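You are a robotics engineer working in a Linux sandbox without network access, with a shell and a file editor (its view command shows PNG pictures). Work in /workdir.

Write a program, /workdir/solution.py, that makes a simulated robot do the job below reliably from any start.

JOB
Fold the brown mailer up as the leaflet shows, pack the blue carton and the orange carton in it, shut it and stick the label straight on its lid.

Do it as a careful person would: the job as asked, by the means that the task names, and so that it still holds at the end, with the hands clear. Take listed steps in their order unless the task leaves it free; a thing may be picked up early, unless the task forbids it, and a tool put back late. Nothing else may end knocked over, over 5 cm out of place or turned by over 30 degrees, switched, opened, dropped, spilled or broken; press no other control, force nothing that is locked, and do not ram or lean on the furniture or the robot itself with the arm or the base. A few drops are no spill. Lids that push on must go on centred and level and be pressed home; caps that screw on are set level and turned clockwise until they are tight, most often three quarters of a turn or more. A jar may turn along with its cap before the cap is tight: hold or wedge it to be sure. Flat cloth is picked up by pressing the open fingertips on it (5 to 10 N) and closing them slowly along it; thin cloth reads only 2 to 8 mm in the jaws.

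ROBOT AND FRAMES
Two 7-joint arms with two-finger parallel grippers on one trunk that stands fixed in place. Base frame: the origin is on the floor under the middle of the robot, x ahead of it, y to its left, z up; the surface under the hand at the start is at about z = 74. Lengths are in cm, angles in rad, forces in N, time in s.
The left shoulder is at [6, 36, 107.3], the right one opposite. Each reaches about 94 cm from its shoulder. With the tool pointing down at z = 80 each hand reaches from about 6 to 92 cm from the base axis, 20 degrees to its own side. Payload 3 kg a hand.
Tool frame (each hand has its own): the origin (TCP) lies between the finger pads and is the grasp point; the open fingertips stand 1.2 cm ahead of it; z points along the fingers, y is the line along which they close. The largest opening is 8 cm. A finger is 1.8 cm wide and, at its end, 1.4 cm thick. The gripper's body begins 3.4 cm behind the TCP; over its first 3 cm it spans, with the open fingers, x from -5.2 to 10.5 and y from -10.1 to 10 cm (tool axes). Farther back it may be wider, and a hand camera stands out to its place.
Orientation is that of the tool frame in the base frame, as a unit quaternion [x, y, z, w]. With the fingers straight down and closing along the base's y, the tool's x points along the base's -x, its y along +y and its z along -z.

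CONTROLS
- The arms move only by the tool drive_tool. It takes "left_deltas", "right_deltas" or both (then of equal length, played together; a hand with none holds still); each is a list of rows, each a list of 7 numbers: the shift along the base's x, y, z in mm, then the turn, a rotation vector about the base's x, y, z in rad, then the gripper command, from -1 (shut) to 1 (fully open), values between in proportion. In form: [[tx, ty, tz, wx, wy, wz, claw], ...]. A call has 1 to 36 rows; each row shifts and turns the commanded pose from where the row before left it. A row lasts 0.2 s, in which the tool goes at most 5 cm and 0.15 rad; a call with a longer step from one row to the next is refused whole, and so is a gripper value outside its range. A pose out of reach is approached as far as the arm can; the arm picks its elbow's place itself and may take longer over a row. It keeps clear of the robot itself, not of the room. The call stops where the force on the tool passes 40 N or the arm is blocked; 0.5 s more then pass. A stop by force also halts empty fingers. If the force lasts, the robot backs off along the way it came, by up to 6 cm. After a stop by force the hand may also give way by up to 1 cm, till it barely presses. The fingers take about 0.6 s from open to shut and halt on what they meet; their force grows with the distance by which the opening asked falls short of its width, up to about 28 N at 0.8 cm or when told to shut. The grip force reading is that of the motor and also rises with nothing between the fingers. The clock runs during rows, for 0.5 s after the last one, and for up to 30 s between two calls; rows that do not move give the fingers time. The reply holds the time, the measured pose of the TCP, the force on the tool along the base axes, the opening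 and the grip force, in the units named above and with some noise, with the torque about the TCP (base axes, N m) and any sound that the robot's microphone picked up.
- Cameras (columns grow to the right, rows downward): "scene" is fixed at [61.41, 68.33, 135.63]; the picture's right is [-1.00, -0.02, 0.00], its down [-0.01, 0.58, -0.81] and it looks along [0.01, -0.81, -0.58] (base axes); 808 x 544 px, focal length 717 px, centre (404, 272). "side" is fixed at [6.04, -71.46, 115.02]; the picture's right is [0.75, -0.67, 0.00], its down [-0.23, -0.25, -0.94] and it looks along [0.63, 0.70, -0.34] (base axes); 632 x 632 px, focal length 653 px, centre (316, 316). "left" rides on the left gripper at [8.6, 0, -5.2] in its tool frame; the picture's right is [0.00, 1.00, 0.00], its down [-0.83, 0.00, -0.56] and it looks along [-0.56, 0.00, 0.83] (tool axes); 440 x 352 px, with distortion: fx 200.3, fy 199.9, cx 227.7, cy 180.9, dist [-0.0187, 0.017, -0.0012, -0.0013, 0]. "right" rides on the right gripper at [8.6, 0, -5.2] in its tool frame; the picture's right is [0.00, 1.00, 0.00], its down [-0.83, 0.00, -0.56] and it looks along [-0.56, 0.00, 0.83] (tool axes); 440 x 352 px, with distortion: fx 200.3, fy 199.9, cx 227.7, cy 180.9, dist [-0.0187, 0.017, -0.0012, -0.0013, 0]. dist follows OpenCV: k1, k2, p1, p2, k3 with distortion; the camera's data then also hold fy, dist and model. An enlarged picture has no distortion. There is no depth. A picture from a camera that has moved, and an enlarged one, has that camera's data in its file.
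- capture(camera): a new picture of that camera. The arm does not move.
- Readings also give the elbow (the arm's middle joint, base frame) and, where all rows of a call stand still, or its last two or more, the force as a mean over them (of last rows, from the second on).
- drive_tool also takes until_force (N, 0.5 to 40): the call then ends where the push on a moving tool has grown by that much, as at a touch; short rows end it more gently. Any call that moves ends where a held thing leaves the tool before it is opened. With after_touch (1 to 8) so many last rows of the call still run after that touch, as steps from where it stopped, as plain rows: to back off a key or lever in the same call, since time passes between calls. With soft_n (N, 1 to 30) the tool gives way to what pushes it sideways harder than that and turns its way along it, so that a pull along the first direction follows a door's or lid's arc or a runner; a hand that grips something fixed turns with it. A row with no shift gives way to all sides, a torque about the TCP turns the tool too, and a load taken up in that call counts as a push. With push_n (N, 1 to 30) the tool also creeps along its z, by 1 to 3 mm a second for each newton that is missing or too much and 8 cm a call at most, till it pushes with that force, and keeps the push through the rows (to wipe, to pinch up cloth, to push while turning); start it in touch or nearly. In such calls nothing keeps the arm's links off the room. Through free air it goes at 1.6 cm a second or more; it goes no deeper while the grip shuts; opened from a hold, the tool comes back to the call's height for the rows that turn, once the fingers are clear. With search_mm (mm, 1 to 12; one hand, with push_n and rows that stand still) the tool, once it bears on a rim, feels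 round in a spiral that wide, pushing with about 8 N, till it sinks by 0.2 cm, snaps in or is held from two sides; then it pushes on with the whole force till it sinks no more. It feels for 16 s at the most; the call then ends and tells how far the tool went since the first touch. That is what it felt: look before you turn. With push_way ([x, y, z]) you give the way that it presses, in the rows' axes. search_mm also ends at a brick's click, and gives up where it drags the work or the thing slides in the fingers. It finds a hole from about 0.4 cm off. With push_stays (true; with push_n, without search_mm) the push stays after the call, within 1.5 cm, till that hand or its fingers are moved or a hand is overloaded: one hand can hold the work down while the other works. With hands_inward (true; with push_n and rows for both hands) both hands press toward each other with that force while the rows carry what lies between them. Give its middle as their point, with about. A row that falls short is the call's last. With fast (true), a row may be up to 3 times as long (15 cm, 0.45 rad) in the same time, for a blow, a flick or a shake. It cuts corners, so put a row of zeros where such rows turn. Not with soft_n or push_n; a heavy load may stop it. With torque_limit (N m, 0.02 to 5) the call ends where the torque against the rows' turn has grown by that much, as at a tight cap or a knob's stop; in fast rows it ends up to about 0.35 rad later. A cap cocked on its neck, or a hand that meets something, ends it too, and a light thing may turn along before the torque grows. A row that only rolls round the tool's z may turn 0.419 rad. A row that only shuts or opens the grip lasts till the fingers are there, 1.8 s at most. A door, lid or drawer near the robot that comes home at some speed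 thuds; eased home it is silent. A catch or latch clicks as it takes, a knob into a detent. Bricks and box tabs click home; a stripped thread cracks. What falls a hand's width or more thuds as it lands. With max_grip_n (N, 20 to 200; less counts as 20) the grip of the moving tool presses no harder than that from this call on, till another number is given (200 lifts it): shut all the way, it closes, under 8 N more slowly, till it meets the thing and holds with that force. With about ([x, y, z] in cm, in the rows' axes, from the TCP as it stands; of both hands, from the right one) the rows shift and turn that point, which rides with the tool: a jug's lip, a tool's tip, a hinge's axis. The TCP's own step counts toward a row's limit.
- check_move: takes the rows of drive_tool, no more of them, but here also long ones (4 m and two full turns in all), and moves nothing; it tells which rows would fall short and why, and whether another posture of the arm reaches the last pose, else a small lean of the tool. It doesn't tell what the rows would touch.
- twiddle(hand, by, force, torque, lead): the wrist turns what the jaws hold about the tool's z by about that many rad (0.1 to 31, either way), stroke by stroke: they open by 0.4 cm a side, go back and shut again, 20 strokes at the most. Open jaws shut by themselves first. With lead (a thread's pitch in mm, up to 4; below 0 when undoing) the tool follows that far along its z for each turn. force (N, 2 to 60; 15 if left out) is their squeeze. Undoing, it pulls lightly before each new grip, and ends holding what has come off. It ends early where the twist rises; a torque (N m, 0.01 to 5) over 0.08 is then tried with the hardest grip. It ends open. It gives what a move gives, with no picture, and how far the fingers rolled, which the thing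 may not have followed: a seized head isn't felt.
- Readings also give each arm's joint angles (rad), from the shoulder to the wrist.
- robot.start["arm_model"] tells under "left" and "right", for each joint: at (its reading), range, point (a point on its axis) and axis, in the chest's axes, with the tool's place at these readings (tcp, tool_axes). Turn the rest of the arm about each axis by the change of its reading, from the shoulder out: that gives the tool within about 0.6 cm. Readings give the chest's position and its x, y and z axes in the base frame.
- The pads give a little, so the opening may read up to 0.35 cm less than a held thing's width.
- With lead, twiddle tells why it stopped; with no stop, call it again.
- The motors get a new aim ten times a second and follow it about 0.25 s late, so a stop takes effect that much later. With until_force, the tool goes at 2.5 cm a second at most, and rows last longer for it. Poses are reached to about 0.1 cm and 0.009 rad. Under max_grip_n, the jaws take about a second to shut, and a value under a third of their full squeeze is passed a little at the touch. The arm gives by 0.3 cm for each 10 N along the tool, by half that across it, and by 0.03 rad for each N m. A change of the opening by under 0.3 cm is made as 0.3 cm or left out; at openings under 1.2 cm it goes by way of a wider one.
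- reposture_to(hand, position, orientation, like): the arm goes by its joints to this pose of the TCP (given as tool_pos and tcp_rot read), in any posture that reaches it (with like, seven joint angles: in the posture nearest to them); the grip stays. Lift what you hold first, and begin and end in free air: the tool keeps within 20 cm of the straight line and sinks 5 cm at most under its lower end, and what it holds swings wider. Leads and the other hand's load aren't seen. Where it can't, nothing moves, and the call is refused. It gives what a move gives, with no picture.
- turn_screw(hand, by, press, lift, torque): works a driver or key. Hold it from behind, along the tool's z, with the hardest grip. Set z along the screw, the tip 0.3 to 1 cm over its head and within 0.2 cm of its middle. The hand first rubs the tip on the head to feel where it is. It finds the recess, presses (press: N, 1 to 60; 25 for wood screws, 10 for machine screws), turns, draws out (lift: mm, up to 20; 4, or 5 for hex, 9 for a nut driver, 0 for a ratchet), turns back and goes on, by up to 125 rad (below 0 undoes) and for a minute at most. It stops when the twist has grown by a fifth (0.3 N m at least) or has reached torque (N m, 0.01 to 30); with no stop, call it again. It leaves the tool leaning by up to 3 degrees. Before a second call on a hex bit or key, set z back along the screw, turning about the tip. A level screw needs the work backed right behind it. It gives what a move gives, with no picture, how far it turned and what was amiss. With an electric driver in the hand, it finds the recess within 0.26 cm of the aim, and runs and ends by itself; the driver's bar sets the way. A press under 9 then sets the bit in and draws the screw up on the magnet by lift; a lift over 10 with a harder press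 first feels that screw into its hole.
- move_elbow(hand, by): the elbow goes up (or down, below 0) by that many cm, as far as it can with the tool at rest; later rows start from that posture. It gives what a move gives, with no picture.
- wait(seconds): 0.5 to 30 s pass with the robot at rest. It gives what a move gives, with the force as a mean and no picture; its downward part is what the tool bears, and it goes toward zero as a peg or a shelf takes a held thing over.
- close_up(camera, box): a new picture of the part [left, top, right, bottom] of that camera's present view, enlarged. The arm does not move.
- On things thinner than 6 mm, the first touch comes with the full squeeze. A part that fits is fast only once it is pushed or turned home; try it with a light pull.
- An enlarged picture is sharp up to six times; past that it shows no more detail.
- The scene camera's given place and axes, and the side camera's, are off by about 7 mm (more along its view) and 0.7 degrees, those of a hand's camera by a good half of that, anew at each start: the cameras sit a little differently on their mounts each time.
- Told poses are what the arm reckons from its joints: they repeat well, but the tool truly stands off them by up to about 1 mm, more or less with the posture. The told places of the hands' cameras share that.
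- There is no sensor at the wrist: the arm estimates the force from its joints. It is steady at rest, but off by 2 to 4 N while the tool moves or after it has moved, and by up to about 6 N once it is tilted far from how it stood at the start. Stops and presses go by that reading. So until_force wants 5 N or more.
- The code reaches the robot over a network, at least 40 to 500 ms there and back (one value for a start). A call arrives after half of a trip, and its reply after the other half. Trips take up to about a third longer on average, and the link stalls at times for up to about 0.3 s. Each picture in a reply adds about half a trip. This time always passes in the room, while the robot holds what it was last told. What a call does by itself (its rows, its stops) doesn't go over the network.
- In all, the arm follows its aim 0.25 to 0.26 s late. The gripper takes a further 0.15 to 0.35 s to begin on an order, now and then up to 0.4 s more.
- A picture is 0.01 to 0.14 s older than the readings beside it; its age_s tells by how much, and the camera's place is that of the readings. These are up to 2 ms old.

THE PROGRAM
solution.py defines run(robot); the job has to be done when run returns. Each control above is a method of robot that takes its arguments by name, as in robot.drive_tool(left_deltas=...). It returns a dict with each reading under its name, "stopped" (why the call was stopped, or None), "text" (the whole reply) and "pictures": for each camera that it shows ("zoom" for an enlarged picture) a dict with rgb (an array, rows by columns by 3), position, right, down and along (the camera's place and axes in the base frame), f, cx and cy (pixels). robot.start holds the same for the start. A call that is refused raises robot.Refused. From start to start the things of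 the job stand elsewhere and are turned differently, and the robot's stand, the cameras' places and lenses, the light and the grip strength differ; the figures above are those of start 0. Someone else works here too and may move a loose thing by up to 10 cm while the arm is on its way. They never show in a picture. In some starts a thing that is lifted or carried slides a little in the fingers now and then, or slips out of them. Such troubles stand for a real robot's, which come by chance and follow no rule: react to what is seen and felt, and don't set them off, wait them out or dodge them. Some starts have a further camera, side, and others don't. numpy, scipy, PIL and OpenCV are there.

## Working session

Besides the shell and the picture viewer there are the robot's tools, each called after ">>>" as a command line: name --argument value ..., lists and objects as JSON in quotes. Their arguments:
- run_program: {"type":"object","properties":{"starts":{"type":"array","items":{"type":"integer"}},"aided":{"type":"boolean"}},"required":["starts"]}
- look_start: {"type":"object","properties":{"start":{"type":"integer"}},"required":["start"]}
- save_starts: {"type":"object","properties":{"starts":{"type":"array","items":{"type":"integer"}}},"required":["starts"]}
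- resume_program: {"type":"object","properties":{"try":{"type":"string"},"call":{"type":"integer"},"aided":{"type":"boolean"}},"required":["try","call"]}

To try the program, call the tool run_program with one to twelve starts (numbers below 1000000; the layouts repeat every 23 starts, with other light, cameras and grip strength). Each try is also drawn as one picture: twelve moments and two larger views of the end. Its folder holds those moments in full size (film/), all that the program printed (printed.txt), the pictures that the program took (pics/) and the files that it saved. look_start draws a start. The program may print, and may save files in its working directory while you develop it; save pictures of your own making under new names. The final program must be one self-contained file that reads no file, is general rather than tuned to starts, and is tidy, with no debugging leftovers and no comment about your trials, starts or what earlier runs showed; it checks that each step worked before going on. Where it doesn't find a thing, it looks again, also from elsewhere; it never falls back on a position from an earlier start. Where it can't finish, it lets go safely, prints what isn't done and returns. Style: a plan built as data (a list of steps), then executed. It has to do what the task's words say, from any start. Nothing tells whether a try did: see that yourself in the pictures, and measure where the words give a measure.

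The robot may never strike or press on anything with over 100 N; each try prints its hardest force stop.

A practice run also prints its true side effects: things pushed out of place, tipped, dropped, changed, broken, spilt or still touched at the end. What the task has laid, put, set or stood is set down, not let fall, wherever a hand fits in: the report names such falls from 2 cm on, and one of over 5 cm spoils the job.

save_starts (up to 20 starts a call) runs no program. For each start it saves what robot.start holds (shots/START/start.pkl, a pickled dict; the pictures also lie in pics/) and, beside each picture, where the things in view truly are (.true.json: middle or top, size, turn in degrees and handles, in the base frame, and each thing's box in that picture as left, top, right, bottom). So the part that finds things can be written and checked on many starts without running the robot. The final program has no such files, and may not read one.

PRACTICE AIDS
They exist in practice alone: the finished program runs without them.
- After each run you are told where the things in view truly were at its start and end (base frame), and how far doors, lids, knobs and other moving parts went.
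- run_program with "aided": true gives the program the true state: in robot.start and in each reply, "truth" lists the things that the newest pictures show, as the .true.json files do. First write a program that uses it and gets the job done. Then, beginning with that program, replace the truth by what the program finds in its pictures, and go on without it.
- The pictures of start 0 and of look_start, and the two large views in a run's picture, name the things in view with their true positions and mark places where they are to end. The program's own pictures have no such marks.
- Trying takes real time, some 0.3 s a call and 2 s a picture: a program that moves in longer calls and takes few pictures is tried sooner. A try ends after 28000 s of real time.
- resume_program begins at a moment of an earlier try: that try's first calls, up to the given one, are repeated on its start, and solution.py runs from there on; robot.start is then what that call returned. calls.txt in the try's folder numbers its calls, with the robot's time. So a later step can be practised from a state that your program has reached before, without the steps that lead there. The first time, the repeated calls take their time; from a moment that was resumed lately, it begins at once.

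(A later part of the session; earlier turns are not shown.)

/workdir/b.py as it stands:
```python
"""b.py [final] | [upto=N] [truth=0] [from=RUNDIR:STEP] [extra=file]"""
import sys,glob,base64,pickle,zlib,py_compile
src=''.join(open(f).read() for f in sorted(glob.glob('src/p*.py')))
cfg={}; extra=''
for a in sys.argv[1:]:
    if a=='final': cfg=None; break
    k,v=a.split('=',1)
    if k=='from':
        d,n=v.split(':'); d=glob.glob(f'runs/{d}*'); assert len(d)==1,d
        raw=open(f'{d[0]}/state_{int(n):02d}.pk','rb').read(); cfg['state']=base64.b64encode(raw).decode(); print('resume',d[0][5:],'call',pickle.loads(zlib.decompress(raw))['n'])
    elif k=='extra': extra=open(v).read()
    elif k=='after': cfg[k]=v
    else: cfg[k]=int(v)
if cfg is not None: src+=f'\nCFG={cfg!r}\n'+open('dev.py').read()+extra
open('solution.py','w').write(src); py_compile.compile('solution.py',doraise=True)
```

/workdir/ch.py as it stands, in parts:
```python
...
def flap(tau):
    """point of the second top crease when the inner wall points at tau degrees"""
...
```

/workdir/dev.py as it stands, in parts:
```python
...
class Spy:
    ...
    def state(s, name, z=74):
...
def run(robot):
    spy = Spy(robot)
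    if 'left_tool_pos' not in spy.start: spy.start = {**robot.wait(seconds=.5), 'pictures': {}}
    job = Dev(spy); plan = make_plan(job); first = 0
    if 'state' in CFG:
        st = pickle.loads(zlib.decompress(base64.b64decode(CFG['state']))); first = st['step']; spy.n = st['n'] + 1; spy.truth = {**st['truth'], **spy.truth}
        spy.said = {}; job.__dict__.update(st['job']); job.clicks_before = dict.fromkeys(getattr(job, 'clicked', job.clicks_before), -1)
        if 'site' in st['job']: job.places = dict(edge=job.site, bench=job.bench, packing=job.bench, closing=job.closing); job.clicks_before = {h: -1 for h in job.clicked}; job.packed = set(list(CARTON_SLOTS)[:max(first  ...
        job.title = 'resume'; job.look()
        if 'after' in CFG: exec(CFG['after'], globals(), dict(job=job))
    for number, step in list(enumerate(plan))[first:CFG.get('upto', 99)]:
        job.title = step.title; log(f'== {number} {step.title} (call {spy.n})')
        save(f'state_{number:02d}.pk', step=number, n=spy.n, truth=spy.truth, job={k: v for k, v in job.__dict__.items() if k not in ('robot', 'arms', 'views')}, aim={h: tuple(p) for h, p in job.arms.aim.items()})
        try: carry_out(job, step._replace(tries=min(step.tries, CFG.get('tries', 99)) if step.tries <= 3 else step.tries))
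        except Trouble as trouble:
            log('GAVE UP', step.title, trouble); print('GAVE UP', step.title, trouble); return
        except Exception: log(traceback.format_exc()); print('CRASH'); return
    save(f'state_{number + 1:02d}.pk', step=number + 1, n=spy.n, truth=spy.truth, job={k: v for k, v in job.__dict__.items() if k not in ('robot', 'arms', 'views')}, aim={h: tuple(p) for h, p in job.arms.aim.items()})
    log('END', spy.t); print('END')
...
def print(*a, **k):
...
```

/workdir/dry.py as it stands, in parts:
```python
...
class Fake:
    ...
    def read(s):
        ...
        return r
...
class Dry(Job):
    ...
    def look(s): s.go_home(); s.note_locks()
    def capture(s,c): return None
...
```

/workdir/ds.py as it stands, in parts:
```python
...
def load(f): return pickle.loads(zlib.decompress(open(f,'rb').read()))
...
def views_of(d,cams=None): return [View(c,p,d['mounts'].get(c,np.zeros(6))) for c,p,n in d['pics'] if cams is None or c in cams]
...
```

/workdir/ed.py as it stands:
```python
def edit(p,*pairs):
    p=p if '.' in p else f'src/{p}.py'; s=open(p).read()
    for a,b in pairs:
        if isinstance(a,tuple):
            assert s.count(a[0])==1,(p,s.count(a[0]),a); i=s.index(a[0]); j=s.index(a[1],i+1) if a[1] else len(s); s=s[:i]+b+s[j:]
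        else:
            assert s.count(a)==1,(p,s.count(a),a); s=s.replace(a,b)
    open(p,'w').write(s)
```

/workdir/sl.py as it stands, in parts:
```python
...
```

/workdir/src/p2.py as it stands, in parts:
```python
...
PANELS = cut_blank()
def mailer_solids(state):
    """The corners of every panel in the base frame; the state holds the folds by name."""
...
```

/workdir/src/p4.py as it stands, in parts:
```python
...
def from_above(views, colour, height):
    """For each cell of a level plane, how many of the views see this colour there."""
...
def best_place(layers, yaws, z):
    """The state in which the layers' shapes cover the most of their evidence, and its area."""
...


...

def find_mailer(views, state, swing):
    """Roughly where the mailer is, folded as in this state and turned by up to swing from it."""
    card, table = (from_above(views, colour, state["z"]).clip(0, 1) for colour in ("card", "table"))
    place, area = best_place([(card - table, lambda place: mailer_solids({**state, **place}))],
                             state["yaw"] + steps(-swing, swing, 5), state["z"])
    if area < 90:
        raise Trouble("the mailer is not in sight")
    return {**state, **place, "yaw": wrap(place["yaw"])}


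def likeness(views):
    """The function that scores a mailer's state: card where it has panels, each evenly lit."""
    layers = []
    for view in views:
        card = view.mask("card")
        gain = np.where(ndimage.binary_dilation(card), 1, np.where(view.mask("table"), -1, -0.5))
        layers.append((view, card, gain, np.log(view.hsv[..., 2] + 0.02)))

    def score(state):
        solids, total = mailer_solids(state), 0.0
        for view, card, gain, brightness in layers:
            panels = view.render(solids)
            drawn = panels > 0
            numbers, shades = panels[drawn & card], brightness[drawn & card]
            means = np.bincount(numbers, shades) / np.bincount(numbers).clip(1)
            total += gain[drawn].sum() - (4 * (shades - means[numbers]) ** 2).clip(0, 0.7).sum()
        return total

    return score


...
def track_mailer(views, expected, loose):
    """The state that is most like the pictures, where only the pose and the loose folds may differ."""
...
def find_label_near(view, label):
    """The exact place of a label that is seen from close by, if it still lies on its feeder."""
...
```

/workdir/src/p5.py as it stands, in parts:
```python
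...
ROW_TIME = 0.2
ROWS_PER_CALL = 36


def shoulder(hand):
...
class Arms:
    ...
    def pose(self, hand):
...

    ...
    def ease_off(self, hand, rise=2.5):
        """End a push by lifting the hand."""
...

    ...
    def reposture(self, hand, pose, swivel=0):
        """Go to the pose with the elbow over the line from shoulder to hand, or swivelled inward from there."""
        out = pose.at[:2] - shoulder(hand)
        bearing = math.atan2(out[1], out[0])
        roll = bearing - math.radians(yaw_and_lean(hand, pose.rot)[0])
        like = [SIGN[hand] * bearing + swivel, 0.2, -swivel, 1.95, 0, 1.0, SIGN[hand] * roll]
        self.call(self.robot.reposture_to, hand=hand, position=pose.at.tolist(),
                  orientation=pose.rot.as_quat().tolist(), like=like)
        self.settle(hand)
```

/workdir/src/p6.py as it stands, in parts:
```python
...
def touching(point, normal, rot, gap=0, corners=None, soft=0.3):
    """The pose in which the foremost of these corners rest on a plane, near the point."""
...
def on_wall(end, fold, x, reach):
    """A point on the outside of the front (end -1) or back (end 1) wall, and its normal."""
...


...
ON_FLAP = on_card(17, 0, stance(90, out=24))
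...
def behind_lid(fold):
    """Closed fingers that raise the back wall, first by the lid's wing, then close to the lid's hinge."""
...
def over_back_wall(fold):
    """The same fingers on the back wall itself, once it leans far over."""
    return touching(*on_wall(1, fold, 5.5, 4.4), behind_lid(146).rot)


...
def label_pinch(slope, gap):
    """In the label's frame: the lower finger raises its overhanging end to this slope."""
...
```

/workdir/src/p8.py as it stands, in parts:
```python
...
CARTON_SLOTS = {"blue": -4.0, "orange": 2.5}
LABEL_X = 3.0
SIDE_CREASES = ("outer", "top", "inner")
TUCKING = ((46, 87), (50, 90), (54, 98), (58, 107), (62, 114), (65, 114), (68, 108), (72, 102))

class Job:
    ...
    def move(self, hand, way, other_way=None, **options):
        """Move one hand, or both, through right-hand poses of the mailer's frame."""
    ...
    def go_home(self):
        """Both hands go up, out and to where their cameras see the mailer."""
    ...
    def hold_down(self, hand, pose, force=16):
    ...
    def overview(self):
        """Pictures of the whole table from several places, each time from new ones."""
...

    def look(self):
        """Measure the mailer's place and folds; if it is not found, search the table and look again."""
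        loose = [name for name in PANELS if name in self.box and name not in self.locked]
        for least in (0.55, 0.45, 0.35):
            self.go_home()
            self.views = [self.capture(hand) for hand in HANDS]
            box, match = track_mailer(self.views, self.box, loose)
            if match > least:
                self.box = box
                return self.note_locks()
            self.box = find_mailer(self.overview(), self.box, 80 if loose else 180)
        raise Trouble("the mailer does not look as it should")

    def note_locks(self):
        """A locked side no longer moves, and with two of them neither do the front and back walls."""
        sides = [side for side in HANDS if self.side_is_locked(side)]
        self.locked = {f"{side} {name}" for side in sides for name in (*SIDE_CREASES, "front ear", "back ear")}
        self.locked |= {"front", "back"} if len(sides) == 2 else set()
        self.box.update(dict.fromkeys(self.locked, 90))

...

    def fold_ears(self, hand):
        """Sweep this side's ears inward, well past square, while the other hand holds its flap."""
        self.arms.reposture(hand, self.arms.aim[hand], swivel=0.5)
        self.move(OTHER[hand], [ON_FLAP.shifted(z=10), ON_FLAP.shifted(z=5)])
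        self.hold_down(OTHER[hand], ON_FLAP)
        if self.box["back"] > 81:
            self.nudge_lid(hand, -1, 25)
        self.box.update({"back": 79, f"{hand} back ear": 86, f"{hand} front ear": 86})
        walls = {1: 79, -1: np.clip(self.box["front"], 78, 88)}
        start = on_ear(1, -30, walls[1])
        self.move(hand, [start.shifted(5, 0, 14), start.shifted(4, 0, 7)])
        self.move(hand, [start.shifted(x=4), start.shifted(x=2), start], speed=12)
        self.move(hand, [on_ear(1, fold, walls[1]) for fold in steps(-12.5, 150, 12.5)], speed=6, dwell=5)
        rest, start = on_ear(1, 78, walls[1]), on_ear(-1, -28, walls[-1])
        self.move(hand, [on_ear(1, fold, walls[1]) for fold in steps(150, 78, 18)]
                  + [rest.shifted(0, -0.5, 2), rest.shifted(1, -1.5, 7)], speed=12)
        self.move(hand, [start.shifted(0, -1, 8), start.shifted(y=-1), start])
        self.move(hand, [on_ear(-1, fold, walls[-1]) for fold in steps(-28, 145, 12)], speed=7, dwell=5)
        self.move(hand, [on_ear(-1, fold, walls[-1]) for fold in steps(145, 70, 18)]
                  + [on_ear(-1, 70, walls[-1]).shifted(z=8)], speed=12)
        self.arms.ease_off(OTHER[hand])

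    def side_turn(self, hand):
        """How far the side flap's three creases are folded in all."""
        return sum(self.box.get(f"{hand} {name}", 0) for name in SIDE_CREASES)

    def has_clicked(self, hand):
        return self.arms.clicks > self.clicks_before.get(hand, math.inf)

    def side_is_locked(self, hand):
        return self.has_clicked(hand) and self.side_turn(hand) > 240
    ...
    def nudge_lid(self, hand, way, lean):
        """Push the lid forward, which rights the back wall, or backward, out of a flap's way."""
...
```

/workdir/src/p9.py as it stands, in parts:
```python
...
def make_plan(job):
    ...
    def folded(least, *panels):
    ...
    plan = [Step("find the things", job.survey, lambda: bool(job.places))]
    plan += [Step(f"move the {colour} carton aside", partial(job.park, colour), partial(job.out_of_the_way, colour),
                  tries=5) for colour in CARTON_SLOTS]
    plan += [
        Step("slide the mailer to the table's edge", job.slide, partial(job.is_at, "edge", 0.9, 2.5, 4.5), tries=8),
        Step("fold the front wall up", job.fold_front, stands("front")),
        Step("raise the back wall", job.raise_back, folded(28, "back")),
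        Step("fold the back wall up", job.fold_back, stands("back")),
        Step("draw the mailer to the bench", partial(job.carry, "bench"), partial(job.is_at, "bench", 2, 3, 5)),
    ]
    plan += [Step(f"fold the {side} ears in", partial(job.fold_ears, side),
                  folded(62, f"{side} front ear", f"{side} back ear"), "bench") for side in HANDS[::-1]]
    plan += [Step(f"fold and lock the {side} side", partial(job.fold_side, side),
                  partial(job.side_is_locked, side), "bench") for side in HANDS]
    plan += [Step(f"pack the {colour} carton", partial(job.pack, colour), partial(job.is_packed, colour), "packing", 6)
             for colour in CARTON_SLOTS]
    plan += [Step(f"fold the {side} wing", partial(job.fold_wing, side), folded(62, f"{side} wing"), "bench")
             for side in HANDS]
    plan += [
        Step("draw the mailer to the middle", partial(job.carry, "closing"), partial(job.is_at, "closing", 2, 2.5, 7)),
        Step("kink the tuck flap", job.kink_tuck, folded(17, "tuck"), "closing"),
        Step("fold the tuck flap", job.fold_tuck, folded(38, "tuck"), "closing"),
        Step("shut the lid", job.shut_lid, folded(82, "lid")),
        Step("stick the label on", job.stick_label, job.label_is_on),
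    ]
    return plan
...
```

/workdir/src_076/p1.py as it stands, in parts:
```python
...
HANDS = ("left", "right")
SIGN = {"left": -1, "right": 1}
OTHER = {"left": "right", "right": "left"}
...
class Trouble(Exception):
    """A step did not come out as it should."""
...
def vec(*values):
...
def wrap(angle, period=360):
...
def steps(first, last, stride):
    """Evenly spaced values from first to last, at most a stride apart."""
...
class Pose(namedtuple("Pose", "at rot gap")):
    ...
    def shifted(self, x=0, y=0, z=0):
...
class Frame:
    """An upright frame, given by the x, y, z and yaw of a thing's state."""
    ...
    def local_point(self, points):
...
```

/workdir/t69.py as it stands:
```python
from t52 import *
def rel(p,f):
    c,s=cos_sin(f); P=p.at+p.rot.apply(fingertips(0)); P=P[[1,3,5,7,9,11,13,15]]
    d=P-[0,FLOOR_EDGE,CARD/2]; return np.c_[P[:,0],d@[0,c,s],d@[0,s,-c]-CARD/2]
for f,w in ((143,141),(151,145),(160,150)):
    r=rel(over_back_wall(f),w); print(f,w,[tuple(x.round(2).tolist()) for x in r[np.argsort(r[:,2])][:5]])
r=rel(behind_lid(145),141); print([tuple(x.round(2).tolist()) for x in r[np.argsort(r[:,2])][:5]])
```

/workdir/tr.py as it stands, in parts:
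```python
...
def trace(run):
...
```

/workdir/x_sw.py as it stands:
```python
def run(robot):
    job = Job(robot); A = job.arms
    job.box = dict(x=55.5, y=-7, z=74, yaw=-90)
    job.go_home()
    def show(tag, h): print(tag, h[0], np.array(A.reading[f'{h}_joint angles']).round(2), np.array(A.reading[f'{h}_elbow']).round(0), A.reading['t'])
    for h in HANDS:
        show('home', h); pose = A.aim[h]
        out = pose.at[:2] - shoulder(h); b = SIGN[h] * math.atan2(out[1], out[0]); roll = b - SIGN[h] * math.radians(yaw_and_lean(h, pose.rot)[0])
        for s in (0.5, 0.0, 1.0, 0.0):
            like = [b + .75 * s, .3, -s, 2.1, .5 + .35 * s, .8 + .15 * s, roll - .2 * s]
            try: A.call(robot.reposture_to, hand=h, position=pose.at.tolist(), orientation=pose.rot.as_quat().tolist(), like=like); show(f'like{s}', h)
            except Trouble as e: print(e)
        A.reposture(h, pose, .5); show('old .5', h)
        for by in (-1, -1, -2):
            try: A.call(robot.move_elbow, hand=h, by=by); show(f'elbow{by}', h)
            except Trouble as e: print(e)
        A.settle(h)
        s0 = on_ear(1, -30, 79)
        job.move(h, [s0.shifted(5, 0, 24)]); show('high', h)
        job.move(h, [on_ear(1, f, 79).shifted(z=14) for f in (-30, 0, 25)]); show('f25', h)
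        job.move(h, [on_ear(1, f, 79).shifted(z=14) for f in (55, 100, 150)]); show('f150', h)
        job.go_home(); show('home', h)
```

```bash
cd /workdir && for s in 280 283 284 277; do python3 sl.py 085_start$s 20 20 | cut -c1-170 | grep -E "Lb=|M=" ; echo; done | head -90
```

```text
373 take_label:1658 L[-3,-2,0]w1.3 Lb=(75.3,20.0,8.4,-61,t14)
374 take_label:1658 L[0,0,6]w0.1 Lb=(75.6,20.2,8.3,-61,t1)
375 take_label:1660 L[-1,-1,0] Lb=(71.2,17.7,13.9,-60,t59)
376 see_label:1642 L[-2,-1,0] Lb=(71.6,20.2,16.8,-61,t77)
378 stick_label:1671 L[-3,-2,1] R[0,0,1] Lb=(58.5,-8.2,13.8,-89,t55)
379 confirm:1249 Lb=(58.5,-8.3,13.8,-89,t55)
381 stick_label:1674 L[-3,-2,0] Lb=(58.5,-8.3,8.8,-89,t54)
382 stick_label:1675 L[-2,-2,1] l=92 tf=88 B=(57.4,-1.1,1.4,-91) O=(57.3,-7.7,1.4,89) Lb=(58.0,-8.3,6.0,-89,t2)
383 stick_label:1677 R[1,-2,0] Lb=(57.8,-8.3,5.4,-89,t2) STOP stopped in row 1 (left hand): the held thing left the tool; the commanded pose is now the measured one
389 stick_label:1685 R[-3,-2,8] Lb=(57.8,-8.3,5.4,-89,t3)
394 stick_label:1685 R[-3,-2,9] Lb=(57.9,-8.3,5.4,-89,t3)

314 take_label:1658 L[-1,0,0]w1.3 Lb=(80.2,21.1,8.8,-65,t24)
315 take_label:1658 L[0,0,2] Lb=(80.0,20.9,8.8,-65,t12)
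316 take_label:1660 L[-1,0,-1] Lb=(75.9,19.0,15.5,-65,t60)
317 see_label:1642 L[0,-1,0] Lb=(77.0,21.7,18.6,-65,t77)
319 stick_label:1671 L[-1,0,1] R[-1,1,-3] Lb=(58.3,-8.2,15.2,-90,t55)
322 stick_label:1674 L[-1,-1,-1] Lb=(58.2,-8.2,10.2,-90,t55)
323 stick_label:1675 L[0,-1,0] M=(57.5,-5.1,0.1,-90) B=(57.8,-1.2,1.4,89) O=(57.8,-7.8,1.4,89) Lb=(57.3,-8.3,6.9,-90,t7)
324 stick_label:1677 R[0,2,-4] Lb=(57.4,-8.3,6.9,-90,t7)
325 stick_label:1678 R[-2,3,4] l=92 tf=88 Lb=(57.4,-8.2,6.8,-90,t16)
326 stick_label:1680 L[-2,0,-1]w1.4 Lb=(57.3,-8.2,6.8,-91,t18)
327 stick_label:1681 L[1,0,-1]w1.4 Lb=(56.8,-8.2,5.5,-91,t2)
328 stick_label:1682 L[0,0,0] M=(57.6,-5.1,0.1,-90) Lb=(56.8,-8.2,5.4,-91,t1)
329 stick_label:1685 R[-2,1,4] Lb=(56.8,-8.2,5.4,-91,t3)
333 stick_label:1685 R[-1,2,5] M=(57.5,-5.1,0.1,-90)

311 take_label:1658 L[0,2,1]w1.3 Lb=(72.9,34.0,8.8,-109,t24)
312 take_label:1658 L[1,1,2] Lb=(72.7,34.2,8.8,-109,t11)
313 take_label:1660 L[-1,3,0] Lb=(68.3,35.7,15.4,-109,t59)
314 see_label:1642 L[0,1,-1] Lb=(71.0,36.9,18.5,-109,t77)
316 stick_label:1671 L[-1,1,3] R[0,-1,2] Lb=(56.5,-1.0,15.1,-90,t55)
319 stick_label:1674 L[0,2,1] Lb=(56.4,-1.0,10.1,-90,t55)
320 stick_label:1675 L[0,1,4] M=(55.6,1.9,0.1,-90) B=(55.8,6.1,1.4,89) O=(55.5,-0.5,1.4,-90) Lb=(55.5,-1.1,6.8,-90,t6)
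321 stick_label:1677 R[-2,0,0] Lb=(55.5,-1.1,6.8,-90,t5)
322 stick_label:1678 R[-1,0,7] Lb=(55.5,-1.1,6.7,-90,t9)
323 stick_label:1680 L[-1,2,2]w1.4 bw=90 l=91 tf=88 Lb=(55.5,-1.1,6.7,-90,t14)
324 stick_label:1681 L[1,0,2]w1.4 Lb=(55.1,-1.0,5.4,-91,t2)
326 stick_label:1685 R[-2,-1,5] Lb=(55.0,-1.0,5.4,-91,t2)
327 stick_label:1685 R[-1,1,2] Lb=(55.0,-1.0,5.4,-91,t3)
328 stick_label:1685 R[-2,1,3] M=(55.6,2.0,0.1,-90)

312 take_label:1658 L[-1,0,0]w1.3 Lb=(70.7,34.0,8.6,-70)
313 take_label:1658 L[1,0,1] Lb=(70.6,34.0,8.6,-70)
314 take_label:1660 L[1,0,0] Lb=(66.2,32.4,14.9,-70,t60)
315 see_label:1642 L[0,1,1] Lb=(67.3,34.9,17.9,-70,t77)
317 stick_label:1671 L[0,2,0] R[2,-1,-4] Lb=(58.6,-1.2,14.7,-90,t55)
320 stick_label:1674 L[2,0,1] Lb=(58.7,-1.2,9.7,-90,t55)
321 stick_label:1675 L[1,0,1] M=(57.4,1.8,0.1,-91) B=(57.5,6.3,1.4,-91) O=(57.7,-0.7,1.4,89) Lb=(57.7,-1.2,6.6,-90)
322 stick_label:1677 R[2,-2,-2] M=(57.4,1.9,0.1,-91) O=(57.7,-0.6,1.4,89) Lb=(57.7,-1.2,6.6,-90,t1)
323 stick_label:1678 R[0,-2,3] l=90 M=(57.3,1.9,0.1,-91) Lb=(57.7,-1.2,6.5,-90,t1)
324 stick_label:1680 L[1,1,1]w1.4 tf=89 B=(57.5,6.3,1.4,-92) O=(57.6,-0.6,1.4,89) Lb=(57.8,-1.2,6.5,-91,t1)
325 stick_label:1681 L[2,0,1]w1.4 l=91 Lb=(57.2,-1.2,5.5,-91,t1)
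326 stick_label:1682 L[0,0,1] Lb=(57.2,-1.2,5.5,-91,t2)
327 stick_label:1685 R[0,-2,2] l=92 tf=88 B=(57.5,6.3,1.4,-91) Lb=(57.2,-1.2,5.4,-91,t3)
329 stick_label:1685 R[3,-2,-2] Lb=(57.2,-1.2,5.4,-90,t3)
330 stick_label:1685 R[3,-2,-3] B=(57.5,6.4,1.4,-91) Lb=(57.2,-1.1,5.4,-90,t3)
```

```bash
cd /workdir && cat ds.py | head -40; cat > t70.py <<'E'
from ds import *
import sys,re
from tr import trace
for d in sorted(glob.glob('runs/08[25]_*')):
    for f in sorted(glob.glob(d+'/cap_*.pk')):
        D=load(f)
        if D.get('where')=='see_label':
            V=views_of(D)[-1]; t=D['truth']['label']
            if t['centre'][2]>82: continue
            L=find_label_near(V,D['label']); T=dict(x=t['centre'][0],y=t['centre'][1],z=81.5,yaw=t['yaw'])
            if L is None: print(d,'none'); continue
            e=Frame(**L).local_point(vec(*t['centre']))
            log=open(d+'/log.txt').read(); hang=re.findall(r'stick_label:\d+ L.*R\[.*Lb=\([-\d.]+,[-\d.]+,([\d.]+),',log)[:1]; pin=re.findall(r'take_label:\d+ L(\[\S*) Lb=\([-\d.]+,[-\d.]+,([\d.]+),[-\d]+,?(t\d+)?',log)[:3]
            print(d[5:],'true in est frame',e.round(2),'yaw',round(wrap(T['yaw']-L['yaw'],180),1),round(L['yaw']),(round(L['x']),round(L['y'])),hang,pin)
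E
python3 t70.py
```

```text
"""dataset helpers"""
import sys,pickle,glob,zlib,time
for f in sorted(glob.glob('src/p*.py')): exec(compile(open(f).read(),f,'exec'))
np.set_printoptions(precision=2,suppress=True,linewidth=220)
LONG = {'front': 'front wall', 'back': 'back wall', 'lid': 'lid', 'tuck': 'tuck flap'}
SHORT = {'front': 'fw', 'back': 'bw', 'lid': 'l', 'tuck': 'tf'}
for _s in HANDS:
    for _k, _v, _a in (('front ear',) * 2 + ('fe',), ('back ear',) * 2 + ('be',), ('outer', 'outer wall', 'o'), ('top', 'wall top', 't'), ('inner', 'inner wall', 'i'), ('wing', 'lid wing', 'w')):
        LONG[f'{_s} {_k}'] = f'{_s} {_v}'; SHORT[f'{_s} {_k}'] = _s[0].upper() + _a
def load(f): return pickle.loads(zlib.decompress(open(f,'rb').read()))
def thing(d,name,z=74):
    t=d['truth'][name]; return dict(x=t['centre'][0],y=t['centre'][1],z=z,yaw=t['yaw'])
def true_box(d): return {**thing(d,'brown mailer'),**{k:d['truth'][v]['now'] for k,v in LONG.items() if v in d['truth']}}
def views_of(d,cams=None): return [View(c,p,d['mounts'].get(c,np.zeros(6))) for c,p,n in d['pics'] if cams is None or c in cams]
def overlay(v,solids=None,scale=1,col=(255,0,255),im=None):
    if im is None: im=cv2.resize((v.rgb.clip(0,1)*255).astype(np.uint8),None,fx=scale,fy=scale,interpolation=cv2.INTER_CUBIC)
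    for c in solids or []:
        h=cv2.convexHull(np.round(((v.project(c)+.5)*scale-.5)*16).astype(np.int32)); cv2.polylines(im,[h],True,col,1,cv2.LINE_AA,4)
    return im
def sheet(ims,cols,name='v/a.png'):
    H=max(i.shape[0] for i in ims); W=max(i.shape[1] for i in ims)
    ims=[cv2.copyMakeBorder(i,0,H-i.shape[0],0,W-i.shape[1],0) for i in ims]; ims+=[ims[0]*0]*(-len(ims)%cols)
    cv2.imwrite(name,np.vstack([np.hstack(ims[i:i+cols]) for i in range(0,len(ims),cols)])[...,::-1])
082_start219 true in est frame [-0.02  0.06  0.  ] yaw 0.5 -84 (72, 16) ['15.2'] [('[-1,0,-1]w0.0', '18.6', 't77')]
082_start220 true in est frame [0.11 0.21 0.  ] yaw -0.0 -89 (71, 22) ['14.9'] [('[-2,1,0]w0.0', '18.2', 't77')]
082_start221 true in est frame [0.06 0.04 0.  ] yaw -0.4 -58 (68, 27) ['14.5'] [('[0,-1,0]w0.0', '17.7', 't77')]
082_start223 true in est frame [ 0.1  -0.08  0.  ] yaw -0.2 -70 (50, 24) ['14.8'] [('[2,0,-1]w0.0', '18.0', 't77')]
082_start224 true in est frame [ 0.07 -0.04  0.  ] yaw -0.3 -88 (76, 32) ['14.6'] [('[1,-1,0]w0.0', '17.9', 't77')]
082_start227 true in est frame [0.15 0.01 0.  ] yaw 0.2 -106 (60, 32) ['14.6'] [('[-1,-1,1]w0.0', '17.9', 't77')]
082_start229 true in est frame [0.25 0.   0.  ] yaw -0.0 -93 (77, 31) ['14.6'] [('[0,-1,0]w0.0', '17.9', 't77')]
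082_start230 true in est frame [0.06 0.06 0.  ] yaw 0.7 -78 (69, 24) ['14.6'] [('[0,2,0]w0.0', '17.8', 't77')]
085_start277 true in est frame [0.16 0.09 0.  ] yaw -0.3 -70 (70, 34) ['14.7'] [('[0,1,1]w0.0', '17.9', 't77')]
085_start278 true in est frame [0.07 0.1  0.  ] yaw -0.3 -115 (64, 31) ['14.7'] [('[1,1,0]w0.0', '18.0', 't77')]
085_start279 true in est frame [ 0.22 -0.    0.  ] yaw 0.4 -124 (79, 36) ['14.5'] [('[1,0,0]w0.0', '17.8', 't77')]
085_start280 true in est frame [0.1  0.02 0.  ] yaw -0.2 -61 (74, 20) ['13.8'] [('[-2,-1,0]w0.0', '16.8', 't77')]
085_start282 true in est frame [0.15 0.12 0.  ] yaw -0.5 -61 (71, 22) ['14.7'] [('[-1,0,0]w0.0', '17.9', 't77')]
085_start283 true in est frame [0.1  0.04 0.  ] yaw 0.3 -65 (80, 21) ['15.2'] [('[0,-1,0]w0.0', '18.6', 't77')]
085_start284 true in est frame [0.24 0.04 0.  ] yaw 0.3 -109 (73, 34) ['15.1'] [('[0,1,-1]w0.0', '18.5', 't77')]
085_start285 true in est frame [ 0.16 -0.05  0.  ] yaw -0.1 -121 (69, 10) ['14.5'] [('[-2,-1,-1]w0.0', '17.8', 't77')]
085_start286 true in est frame [0.04 0.08 0.  ] yaw 0.1 -62 (85, 29) ['14.9'] [('[0,0,0]w0.1', '18.3', 't77')]
085_start287 true in est frame [0.13 0.15 0.  ] yaw -0.4 -100 (71, 25) ['14.6'] [('[-3,0,0]w0.1', '17.9', 't78')]
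```

```bash
cd /workdir && cat > t71.py <<'E'
from ds import *
import sys,re
from tr import trace
for d in sorted(glob.glob('runs/08[25]_*')):
    for f in sorted(glob.glob(d+'/cap_*.pk')):
        D=load(f)
        if D.get('where')=='see_label':
            t=D['truth']['label']
            if t['centre'][2]>82: continue
            F=Frame(x=t['centre'][0],y=t['centre'][1],z=81.5,yaw=t['yaw']); n0=int(f[-6:-3]); out=''
            T={e['n']:e['r'] for e in trace(d[5:])}
            L={int(l.split()[0]):l for l in open(d+'/log.txt') if l[0].isdigit()}
            for n in range(n0+2,n0+5):
                m=re.search(r'Lb=\(([-\d.]+),([-\d.]+),([\d.]+),[-\d]+,?(t\d+)?',L.get(n,''))
                p=F.local_point(vec(*T[n]['left_tool_pos']))[1:].round(2); fo=F.turn.inv().apply(T[n]['left_ft_force'])[1:].round()
                out+=f" |{p}{fo.astype(int)}w{T[n]['left_grip_width']:.2f}"+(f" L{F.local_point(vec(float(m[1]),float(m[2]),74+float(m[3])))[1:].round(1)}{m[4] or ''}" if m else '')
            print(d[14:],re.sub(r'\s+',' ',out))
for s,g in ((2,2.8),(22,1.8),(42,1.3),(58,1.3),(58,0)): print(label_pinch(s,g).at.round(2))
E
python3 t71.py
```

```text
219  |[-2.84 0.93][ 0 -1]w2.84 |[-2.2 2.47][-1 0]w1.26 L[0.4 1.4]t25 |[-2.72 2.09][1 0]w0.04 L[0.1 1.4]t14
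220  |[-2.99 0.85][-2 0]w2.81 |[-2.28 2.37][-2 1]w1.32 L[0.3 1.3]t23 |[-2.83 2.04][-2 0]w0.04 L[0.1 1.3]t8
221  |[-2.86 0.8 ][-1 -1]w2.79 |[-2.14 2.4 ][-1 0]w1.34 L[0.5 1. ]t1 |[-2.59 2.15][1 4]w0.03 L[0.5 1.1]
223  |[-2.58 0.85][ 1 -2]w2.76 |[-1.96 2.4 ][ 1 -2]w1.28 L[0.5 1.1] |[-2.44 2.05][ 2 -1]w0.04 L[0.6 1.1]t1
224  |[-2.68 0.88][-2 1]w2.86 |[-2.01 2.43][-1 -1]w1.33 L[0.6 1.1] |[-2.54 2.1 ][-1 1]w0.03 L[0.6 1.1]
227  |[-2.78 0.82][0 2]w2.74 |[-2.09 2.38][-1 3]w1.29 L[0.5 1.1] |[-2.62 2.06][-1 4]w0.04 L[0.4 1.1]
229  |[-2.72 0.81][1 0]w2.82 |[-2.06 2.43][-1 -1]w1.30 L[0.6 1.1] |[-2.52 2.05][5 0]w0.04
230  |[-2.77 0.92][-3 1]w2.74 |[-2.09 2.36][-2 -1]w1.26 L[0.5 1.1] |[-2.64 2.16][-1 4]w0.03
277  |[-2.74 0.88][1 1]w2.79 |[-2.11 2.39][-1 0]w1.27 L[0.5 1.1] |[-2.7 2.03][1 1]w0.04 L[0.4 1.1]
278  |[-2.76 0.77][-1 0]w2.79 |[-2.13 2.39][-2 -2]w1.26 L[0.5 1.1] |[-2.67 2.05][-1 2]w0.05
279  |[-2.7 0.82][ 0 -1]w2.83 |[-2.12 2.38][-1 1]w1.27 L[0.6 1.1] |[-2.62 2.09][1 2]w0.03 L[0.5 1.1]
280  |[-2.76 0.88][-3 1]w2.78 |[-2.12 2.4 ][-4 0]w1.30 L[1.1 0.9]t14 |[-2.5 2.32][0 6]w0.12 L[1.5 0.8]t1
282  |[-2.73 0.81][1 1]w2.76 |[-2.18 2.34][1 1]w1.27 L[0.4 1.1] |[-2.65 2.02][0 3]w0.03 L[0.5 1.1]
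283  |[-2.81 0.9 ][0 1]w2.83 |[-2.07 2.38][-1 0]w1.33 L[0.4 1.3]t24 |[-2.66 2.04][0 2]w0.03 L[0.1 1.3]t12
284  |[-2.78 0.88][0 2]w2.75 |[-2.09 2.43][-1 1]w1.27 L[0.3 1.3]t24 |[-2.69 2.08][1 2]w0.03 L[0.1 1.3]t11
285  |[-2.6 0.95][-3 0]w2.81 L[0. 0.1] |[-1.96 2.42][-1 -1]w1.25 L[1.2 1.1]t16 |[-2.48 2.18][2 4]w0.03 L[0.7 1.1]
286  |[-2.87 0.9 ][0 0]w2.76 |[-2.18 2.38][0 0]w1.27 L[0.4 1.3]t23 |[-2.74 2.03][0 0]w0.05 L[0.3 1.2]t6
287  |[-2.8 0.86][0 0]w2.81 |[-2.21 2.43][-1 0]w1.33 L[0.5 1. ] |[-2.66 2.11][1 3]w0.05 L[0.5 1.1]
[ 0.   -2.57  0.85]
[ 0.   -2.82  1.39]
[ 0.   -2.59  1.96]
[ 0.   -2.08  2.39]
[ 0.   -2.62  2.04]
```

```bash
cd /workdir && python3 - <<'E'
from ed import edit
edit('p5',
("""        like = [SIGN[hand] * bearing + swivel, 0.2, -swivel, 1.95, 0, 1.0, SIGN[hand] * roll]
""","""        like = vec(SIGN[hand] * bearing, 0.3, 0, 2.1, 0.5, 0.8, SIGN[hand] * roll) + swivel * SWIVEL
"""),
("orientation=pose.rot.as_quat().tolist(), like=like)","orientation=pose.rot.as_quat().tolist(), like=like.tolist())"),
("ROWS_PER_CALL = 36\n","ROWS_PER_CALL = 36\nSWIVEL = vec(0.75, 0, -1, 0, 0.35, 0.15, -0.2)  # joint turns that take the elbow inward, the tool at rest\n"))
edit('p6',
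("""    return touching(*on_wall(1, fold, 5.5, 4.4), behind_lid(146).rot)""",
 """    return touching(*on_wall(1, fold, 5.5, np.interp(fold, [143, 160], [5.2, 4.4])), behind_lid(146).rot)"""),
('''"""The same fingers on the back wall itself, once it leans far over."""''','''"""The same fingers across the lid's hinge, once the back wall leans far over."""'''))
edit('p4',
(("def find_mailer(","def likeness"),'''def find_mailer(views, state, swing, within=True):
    """Roughly where the mailer is, folded as in this state and turned by up to swing from it."""
    card, table = (from_above(views, colour, state["z"]).clip(0, 1) for colour in ("card", "table"))
    place, area = best_place([(card * within - table, lambda place: mailer_solids({**state, **place}))],
                             state["yaw"] + steps(-swing, swing, 5), state["z"])
    if area < 90:
        raise Trouble("the mailer is not in sight")
    return {**state, **place, "yaw": wrap(place["yaw"])}


'''))
edit('p8',
(("    def look(self):","    def note_locks"),'''    def look(self):
        """Measure the mailer's place and folds; if it is not found, search the table and look again."""
        loose, fits = [name for name in PANELS if name in self.box and name not in self.locked], []
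        for least in (0.52, 0.45, 0.35):
            self.go_home()
            self.views = [self.capture(hand) for hand in HANDS]
            fits.append(track_mailer(self.views, self.box, loose))
            box, match = max(fits, key=lambda fit: fit[1])
            if match > least:
                self.box = box
                return self.note_locks()
            with suppress(Trouble):
                self.box = find_mailer(self.overview(), self.box, 80 if loose else 180, ~self.obstacles)
        raise Trouble("the mailer does not look as it should")

'''),
(("    def fold_ears(self, hand):","    def side_turn"),'''    def fold_ears(self, hand):
        """Sweep this side's ears inward, well past square, while the other hand holds its flap."""
        self.arms.reposture(hand, self.arms.aim[hand], swivel=1)
        self.move(OTHER[hand], [ON_FLAP.shifted(z=10), ON_FLAP.shifted(z=5)])
        self.hold_down(OTHER[hand], ON_FLAP)
        if self.box[f"{hand} back ear"] <= SQUARE_ENOUGH:
            self.sweep_back_ear(hand)
        self.sweep_front_ear(hand)
        self.arms.ease_off(OTHER[hand])

    def sweep_back_ear(self, hand):
        if self.box["back"] > 81:
            self.nudge_lid(hand, -1, 25)
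        self.box.update({"back": 79, f"{hand} back ear": 86})
        ear = partial(on_ear, 1, wall=79)
        start, rest = ear(-30), ear(78)
        self.move(hand, [start.shifted(5, 0, 14), start.shifted(4, 0, 7)])
        self.move(hand, [start.shifted(x=4), start.shifted(x=2), start], speed=12)
        self.move(hand, [*map(ear, steps(-12.5, 150, 12.5))], speed=6, dwell=5)
        self.move(hand, [*map(ear, steps(150, 78, 18)), rest.shifted(0, -0.5, 2), rest.shifted(1, -1.5, 7)], speed=12)

    def sweep_front_ear(self, hand):
        self.box[f"{hand} front ear"] = 86
        ear = partial(on_ear, -1, wall=np.clip(self.box["front"], 78, 88))
        start = ear(-28)
        self.move(hand, [start.shifted(0, -1, 8), start.shifted(y=-1), start])
        self.move(hand, [*map(ear, steps(-28, 145, 12))], speed=7, dwell=5)
        self.move(hand, [*map(ear, steps(145, 70, 18)), ear(70).shifted(z=8)], speed=12)

'''),
("LABEL_X = 3.0\n","LABEL_X = 3.0\nSQUARE_ENOUGH = 62  # the least fold at which an ear or a wing is out of the way\n"))
edit('p9',
('partial(job.is_at, "bench", 2, 3, 5)','partial(job.is_at, "bench", 1.2, 3, 5)'),
('folded(62, f"{side} front ear"','folded(SQUARE_ENOUGH, f"{side} front ear"'),
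('''folded(62, f"{side} wing"), "bench")
             for side in HANDS]''','''folded(SQUARE_ENOUGH, f"{side} wing"),
                  "bench") for side in HANDS]'''))
E
python3 t69.py; python3 dry.py 21 5 0 | grep -v bulge | tail -20; grep -h "LOOK" runs/085*/log.txt | head -0; for d in runs/085*; do awk '/^== 7/{f=1} /^== 8/{f=0} f' $d/log.txt | grep -o "M=([^)]*)" | tail -1 | tr '\n' ' '; grep -o "bench.*" $d/log.txt | head -1; done
```

```text
143 141 [(5.35, 6.06, -0.21), (5.73, 4.79, 0.05), (5.73, 4.79, 0.05), (6.12, 3.52, 0.31), (3.77, 5.74, 0.59)]
151 145 [(5.26, 6.06, -0.64), (5.65, 4.77, -0.46), (5.65, 4.77, -0.46), (6.03, 3.49, -0.29), (3.68, 5.69, 0.14)]
160 150 [(5.17, 6.08, -0.73), (5.55, 4.79, -0.67), (5.55, 4.79, -0.67), (5.94, 3.49, -0.61), (3.59, 5.64, 0.01)]
[(6.3, 7.55, -0.53), (6.72, 6.28, -0.3), (6.72, 6.28, -0.3), (7.14, 5.02, -0.06), (4.74, 7.18, 0.29)]
21 site 56,-8 bench 57 t=633 {'slidem': 1} blocked 0
     ('fold the front wall up', 332, 'l', 'reach') (np.float64(0.1), 'q7')
     ('fold the front wall up', 334, 'l', 'reach') (np.float64(0.0), 'q7')
5 site 51,-24 bench 58 t=669 {'moveb': 1, 'moveo': 1, 'slidem': 1} blocked 0
     ('move the blue carton a', 194, 'r', 'reach') (np.float64(0.9), 'q7')
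     ('move the blue carton a', 213, 'r', 'reach') (np.float64(0.0), 'q7')
     ('move the blue carton a', 214, 'r', 'reach') (np.float64(0.0), 'q7')
     ('move the blue carton a', 216, 'r', 'reach') (np.float64(0.0), 'q7')
     ('move the blue carton a', 217, 'r', 'reach') (np.float64(0.0), 'q7')
     ('move the blue carton a', 257, 'r', 'reach') (np.float64(0.0), 'q7')
     ('stick the label on', 584, 'l', 'reach') (np.float64(0.1), 'q6')
0 site 51,-8 bench 58 t=671 {'moveo': 1, 'slidem': 2} blocked 3
     ('fold the front wall up', 332, 'l', 'reach') (np.float64(0.5), 'q7')
     ('fold the front wall up', 334, 'l', 'reach') (np.float64(0.0), 'q7')
     ('fold the front wall up', 45, 'l', 'reach') (np.float64(1.0), 'q7')
M=(57.1,1.8,0.1,-90) bench 57
M=(58.5,-8.0,0.1,-90) bench 58.5
M=(58.5,7.9,0.1,-90) bench 58.5
M=(56.9,-7.9,0.1,-90) bench 57
M=(58.6,-24.0,0.1,-90) bench 58.5
M=(58.6,-8.2,0.1,-90) bench 58.5
M=(58.5,-7.9,0.1,-90) bench 58.5
bench 57
M=(57.0,-23.8,0.1,-90) bench 57
M=(58.5,10.1,0.1,-90) bench 58.5
M=(58.5,-8.2,0.1,-90) bench 58.5
bench 57
```

```bash
cd /workdir && cat dry.py | head -90; python3 t63.py 085 | head -30
```

```text
"""offline dry run: kinematics + clearances"""
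import sys,pickle,glob
for f in sorted(glob.glob('src/p*.py')): exec(compile(open(f).read(),f,'exec'))
import arms as AR, geom
np.set_printoptions(precision=2,suppress=True,linewidth=200)
LAY=pickle.load(open('v/layouts.pkl','rb'))
EDGE=[44,39,43,44,39,44,49,43,49,44,49,44,44,44,49,39,39,49,54,39,44,49,44]
ENDS=[(-54,35),(-41,44),(-46,40),(-41,45),(-51,35),(-55,30),(-50,35),(-51,34),(-41,45),(-55,32),(-41,45),(-55,35),(-55,30),(-56,30),(-46,39),(-40,45),(-45,39),(-48,39),(-37,48),(-54,35),(-46,40),(-52,34),(-41,41)]
SHORT={'front':'fw','back':'bw','lid':'l','tuck':'tf'}
for sd in HANDS:
    for k,v in {'front ear':'fe','back ear':'be','outer':'ow','top':'wt','inner':'iw','wing':'lw'}.items(): SHORT[f'{sd} {k}']=sd[0]+v
class Fake:
    class Refused(Exception): pass
    def __init__(s,n):
        S=pickle.load(open(f'shots/{n}/start.pkl','rb')); s.t=0; s.log=[]; s.step=''; s.tag=''
        s.p={h:Pose(vec(*S[h+'_tool_pos']),Rotation.from_quat(S[h+'_tcp_rot']),8) for h in HANDS}; s.q={h:vec(*S[h+'_joint angles']) for h in HANDS}; s.start=s.read()
    def read(s):
        r=dict(stopped=None,text='',t=s.t)
        for h in HANDS: r.update({h+'_tool_pos':s.p[h].at,h+'_tcp_rot':s.p[h].rot.as_quat(),h+'_grip_width':s.p[h].gap,h+'_joint angles':s.q[h]})
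        return r
    def drive_tool(s,**kw):
        rows={h:kw[h+'_deltas'] for h in HANDS if h+'_deltas' in kw}
        f=sys._getframe()
        while f.f_back and not(f.f_code.co_filename.endswith('p8.py') and f.f_code.co_name!='move'): f=f.f_back
        for i in range(len(next(iter(rows.values())))):
            err={}
            for h in rows:
                r=vec(*rows[h][i]); assert np.linalg.norm(r[:3])<=50 and np.linalg.norm(r[3:6])<=.15,r
                s.p[h]=Pose(s.p[h].at+r[:3]/10,Rotation.from_rotvec(r[3:6])*s.p[h].rot,r[6]*4+4); s.q[h],err[h]=AR.KN[h].ik(s.p[h].at,s.p[h].rot,s.q[h],n=12)
            s.t+=.2; s.log.append(dict(step=s.step,line=f.f_lineno,p=dict(s.p),q=dict(s.q),err=err,box=dict(s.job.box or {}),pre=s.pre))
        s.t+=.8; return s.read()
    def wait(s,seconds): s.t+=seconds; return s.read()
    def reposture_to(s,hand,position,orientation,like): s.q[hand],e=AR.KN[hand].ik(s.p[hand].at,s.p[hand].rot,like); s.t+=3; return s.read()
def st(t,z=74): return dict(x=t['centre'][0],y=t['centre'][1],z=z,yaw=t['yaw'])
class Dry(Job):
    def survey(s):
        n=s.n; T=LAY[n]; s.box=st(T['brown mailer']); s.cartons={c:st(T[c+' carton']) for c in CARTON_SLOTS}; s.label=st(T['label'],81.5); s.edge=EDGE[n]
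        s.table=(GRID[...,0]>s.edge)&(GRID[...,1]>ENDS[n][0])&(GRID[...,1]<ENDS[n][1])
        S=pickle.load(open(f'shots/{n}/start.pkl','rb')); v=[View(c,p) for c,p in S['pictures'].items()]
        near=footprint(mailer_solids(s.box)+[block(*CARTON)(c)[0] for c in s.cartons.values()])
        s.leaf=ndimage.binary_opening(s.table&(from_above(v,'table',74)==0)&(room_left(near)>2)&(GRID[...,0]>s.edge+36)&(from_above(v[:1],'white',74)>0),iterations=1)
        s.obstacles=s.leaf|footprint(block(*LABEL,0)(s.label)+feeder_top(s.label))
        s.site,s.bench,s.keep_out=choose_sites(s.box,s.edge,s.table,s.obstacles,s.cartons)
        if s.force: s.site.update(y=s.force[1]); s.bench.update(x=s.force[0],y=s.force[1])
        s.places=dict(edge=s.site,bench=s.bench,packing=s.bench,closing=closing_place(s.site,s.bench,s.obstacles)); s.stuck=False
    def see_label(s): Job.see_label(s); return not s.arms.kept_shut
    def is_inside(s,c): return False
    def look(s): s.go_home(); s.note_locks()
    def capture(s,c): return None
    def is_packed(s,c): return c in s.packed
    def pack(s,c): Job.pack(s,c); s.packed.add(c)
    def label_is_on(s): return s.stuck
    def stick_label(s): Job.stick_label(s); s.stuck=True
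    def check_carton_held(s): pass
    def confirm(s,*h): pass
    def press_side(s,h): Job.press_side(s,h); s.arms.clicks+=1
    def shut_lid(s): s.box['lid']=-2; Job.shut_lid(s)
def dry(n,force=None,upto=99):
    r=Fake(n); j=r.job=Dry(r); j.n=n; j.force=force
    G=globals(); G['find_carton']=lambda v,c,z,w:j.cartons[c]; G['find_label_near']=lambda *a:j.label
    pose=j.arms.pose; j.arms.pose=lambda h:(lambda p:p.opened(.3) if p.gap<.01 else p)(pose(h))
    def feel(h,goal,speed=1.5): j.arms.move({h:[goal.shifted(z=.58 if r.step.startswith('slide') else .7)]},speed)
    j.arms.feel=feel; count={}
    for s in make_plan(j)[:upto]:
        r.step=s.title
        for k in range(s.tries):
            if s.done(): break
            r.pre=dict(j.box or {}); count[s.title]=k+1
            try:
                if s.place and not j.is_at(s.place): j.carry(s.place); j.look()
                s.action()
            except Trouble as e: print('   TROUBLE',s.title,e); return r,j,count
            j.look()
    return r,j,count
def kin_report(r):
    out={}
    for e in r.log:
        k=(e['step'][:22],e['line'])
        for h,x in e['err'].items():
            m=AR.KN[h].margin(e['q'][h])
            if x>.3 or m.min()<.03: out[k+(h[0],'reach')]=max(out.get(k+(h[0],'reach'),(0,)),(round(x,1),f'q{m.argmin()+1}'))
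    for e in r.log[::3]:
        d=AR.armarm(e['q']['left'],e['q']['right'])[0]; k=(e['step'][:22],e['line'],'arms')
        if d[0]<2: out[k]=min(out.get(k,(9,)),d)
    return out
if __name__=='__main__':
    for n in map(int,sys.argv[1:]):
        r,j,c=dry(n); print(n,f"site {j.site['x']:.0f},{j.site['y']} bench {j.bench['x']:.0f} t={r.t:.0f}",{k.split()[0]+k.split()[2][0]:v for k,v in c.items() if k.startswith(('move','slide'))},'blocked',((swept(EDGE_SWEEP,j.site)|swept(BENCH_SWEEP,j.site,j.bench))&j.obstacles).sum())
        for k,v in kin_report(r).items(): print('    ',k,v)
('fold_front', 'l', 7) 6 4 [(-0.0, '085287', 75), (0.01, '085278', 57), (0.01, '085283', 29)]
('stick_label', 'l', 7) 5 2 [(0.01, '085278', 323), (0.05, '085284', 309), (0.11, '085278', 324)]
('fold_front', 'r', 7) 5 3 [(0.02, '085284', 42), (0.07, '085279', 56), (0.18, '085286', 43)]
('kink_tuck', 'l', 6) 2 2 [(0.2, '085279', 294), (0.22, '085286', 269)]
('park', 'r', 7) 5 1 [(0.07, '085281', 17), (0.1, '085281', 20), (0.1, '085281', 21)]
('fold_ears', 'l', 6) 19 2 [(0.0, '085284', 122), (0.0, '085284', 123), (0.0, '085297', 128)]
('fold_ears', 'l', 5) 3 2 [(0.0, '085284', 124), (0.0, '085297', 124), (0.0, '085297', 125)]
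('let_go', 'l', 5) 5 2 [(-0.01, '085284', 131), (-0.01, '085284', 132), (0.0, '085284', 126)]
('go_home', 'l', 5) 1 1 [(-0.01, '085284', 130)]
('slide', 'r', 4) 1 1 [(0.12, '085285', 54)]
('stick_label', 'l', 6) 1 1 [(0.25, '085286', 311)]
('let_go', 'l', 6) 11 1 [(0.0, '085297', 130), (0.0, '085297', 135), (-0.0, '085297', 136)]
('go_home', 'l', 6) 3 1 [(0.0, '085297', 134), (-0.0, '085297', 162), (0.0, '085297', 190)]
```

```bash
cd /workdir && python3 b.py scene=0
```

```text
(no output)
```

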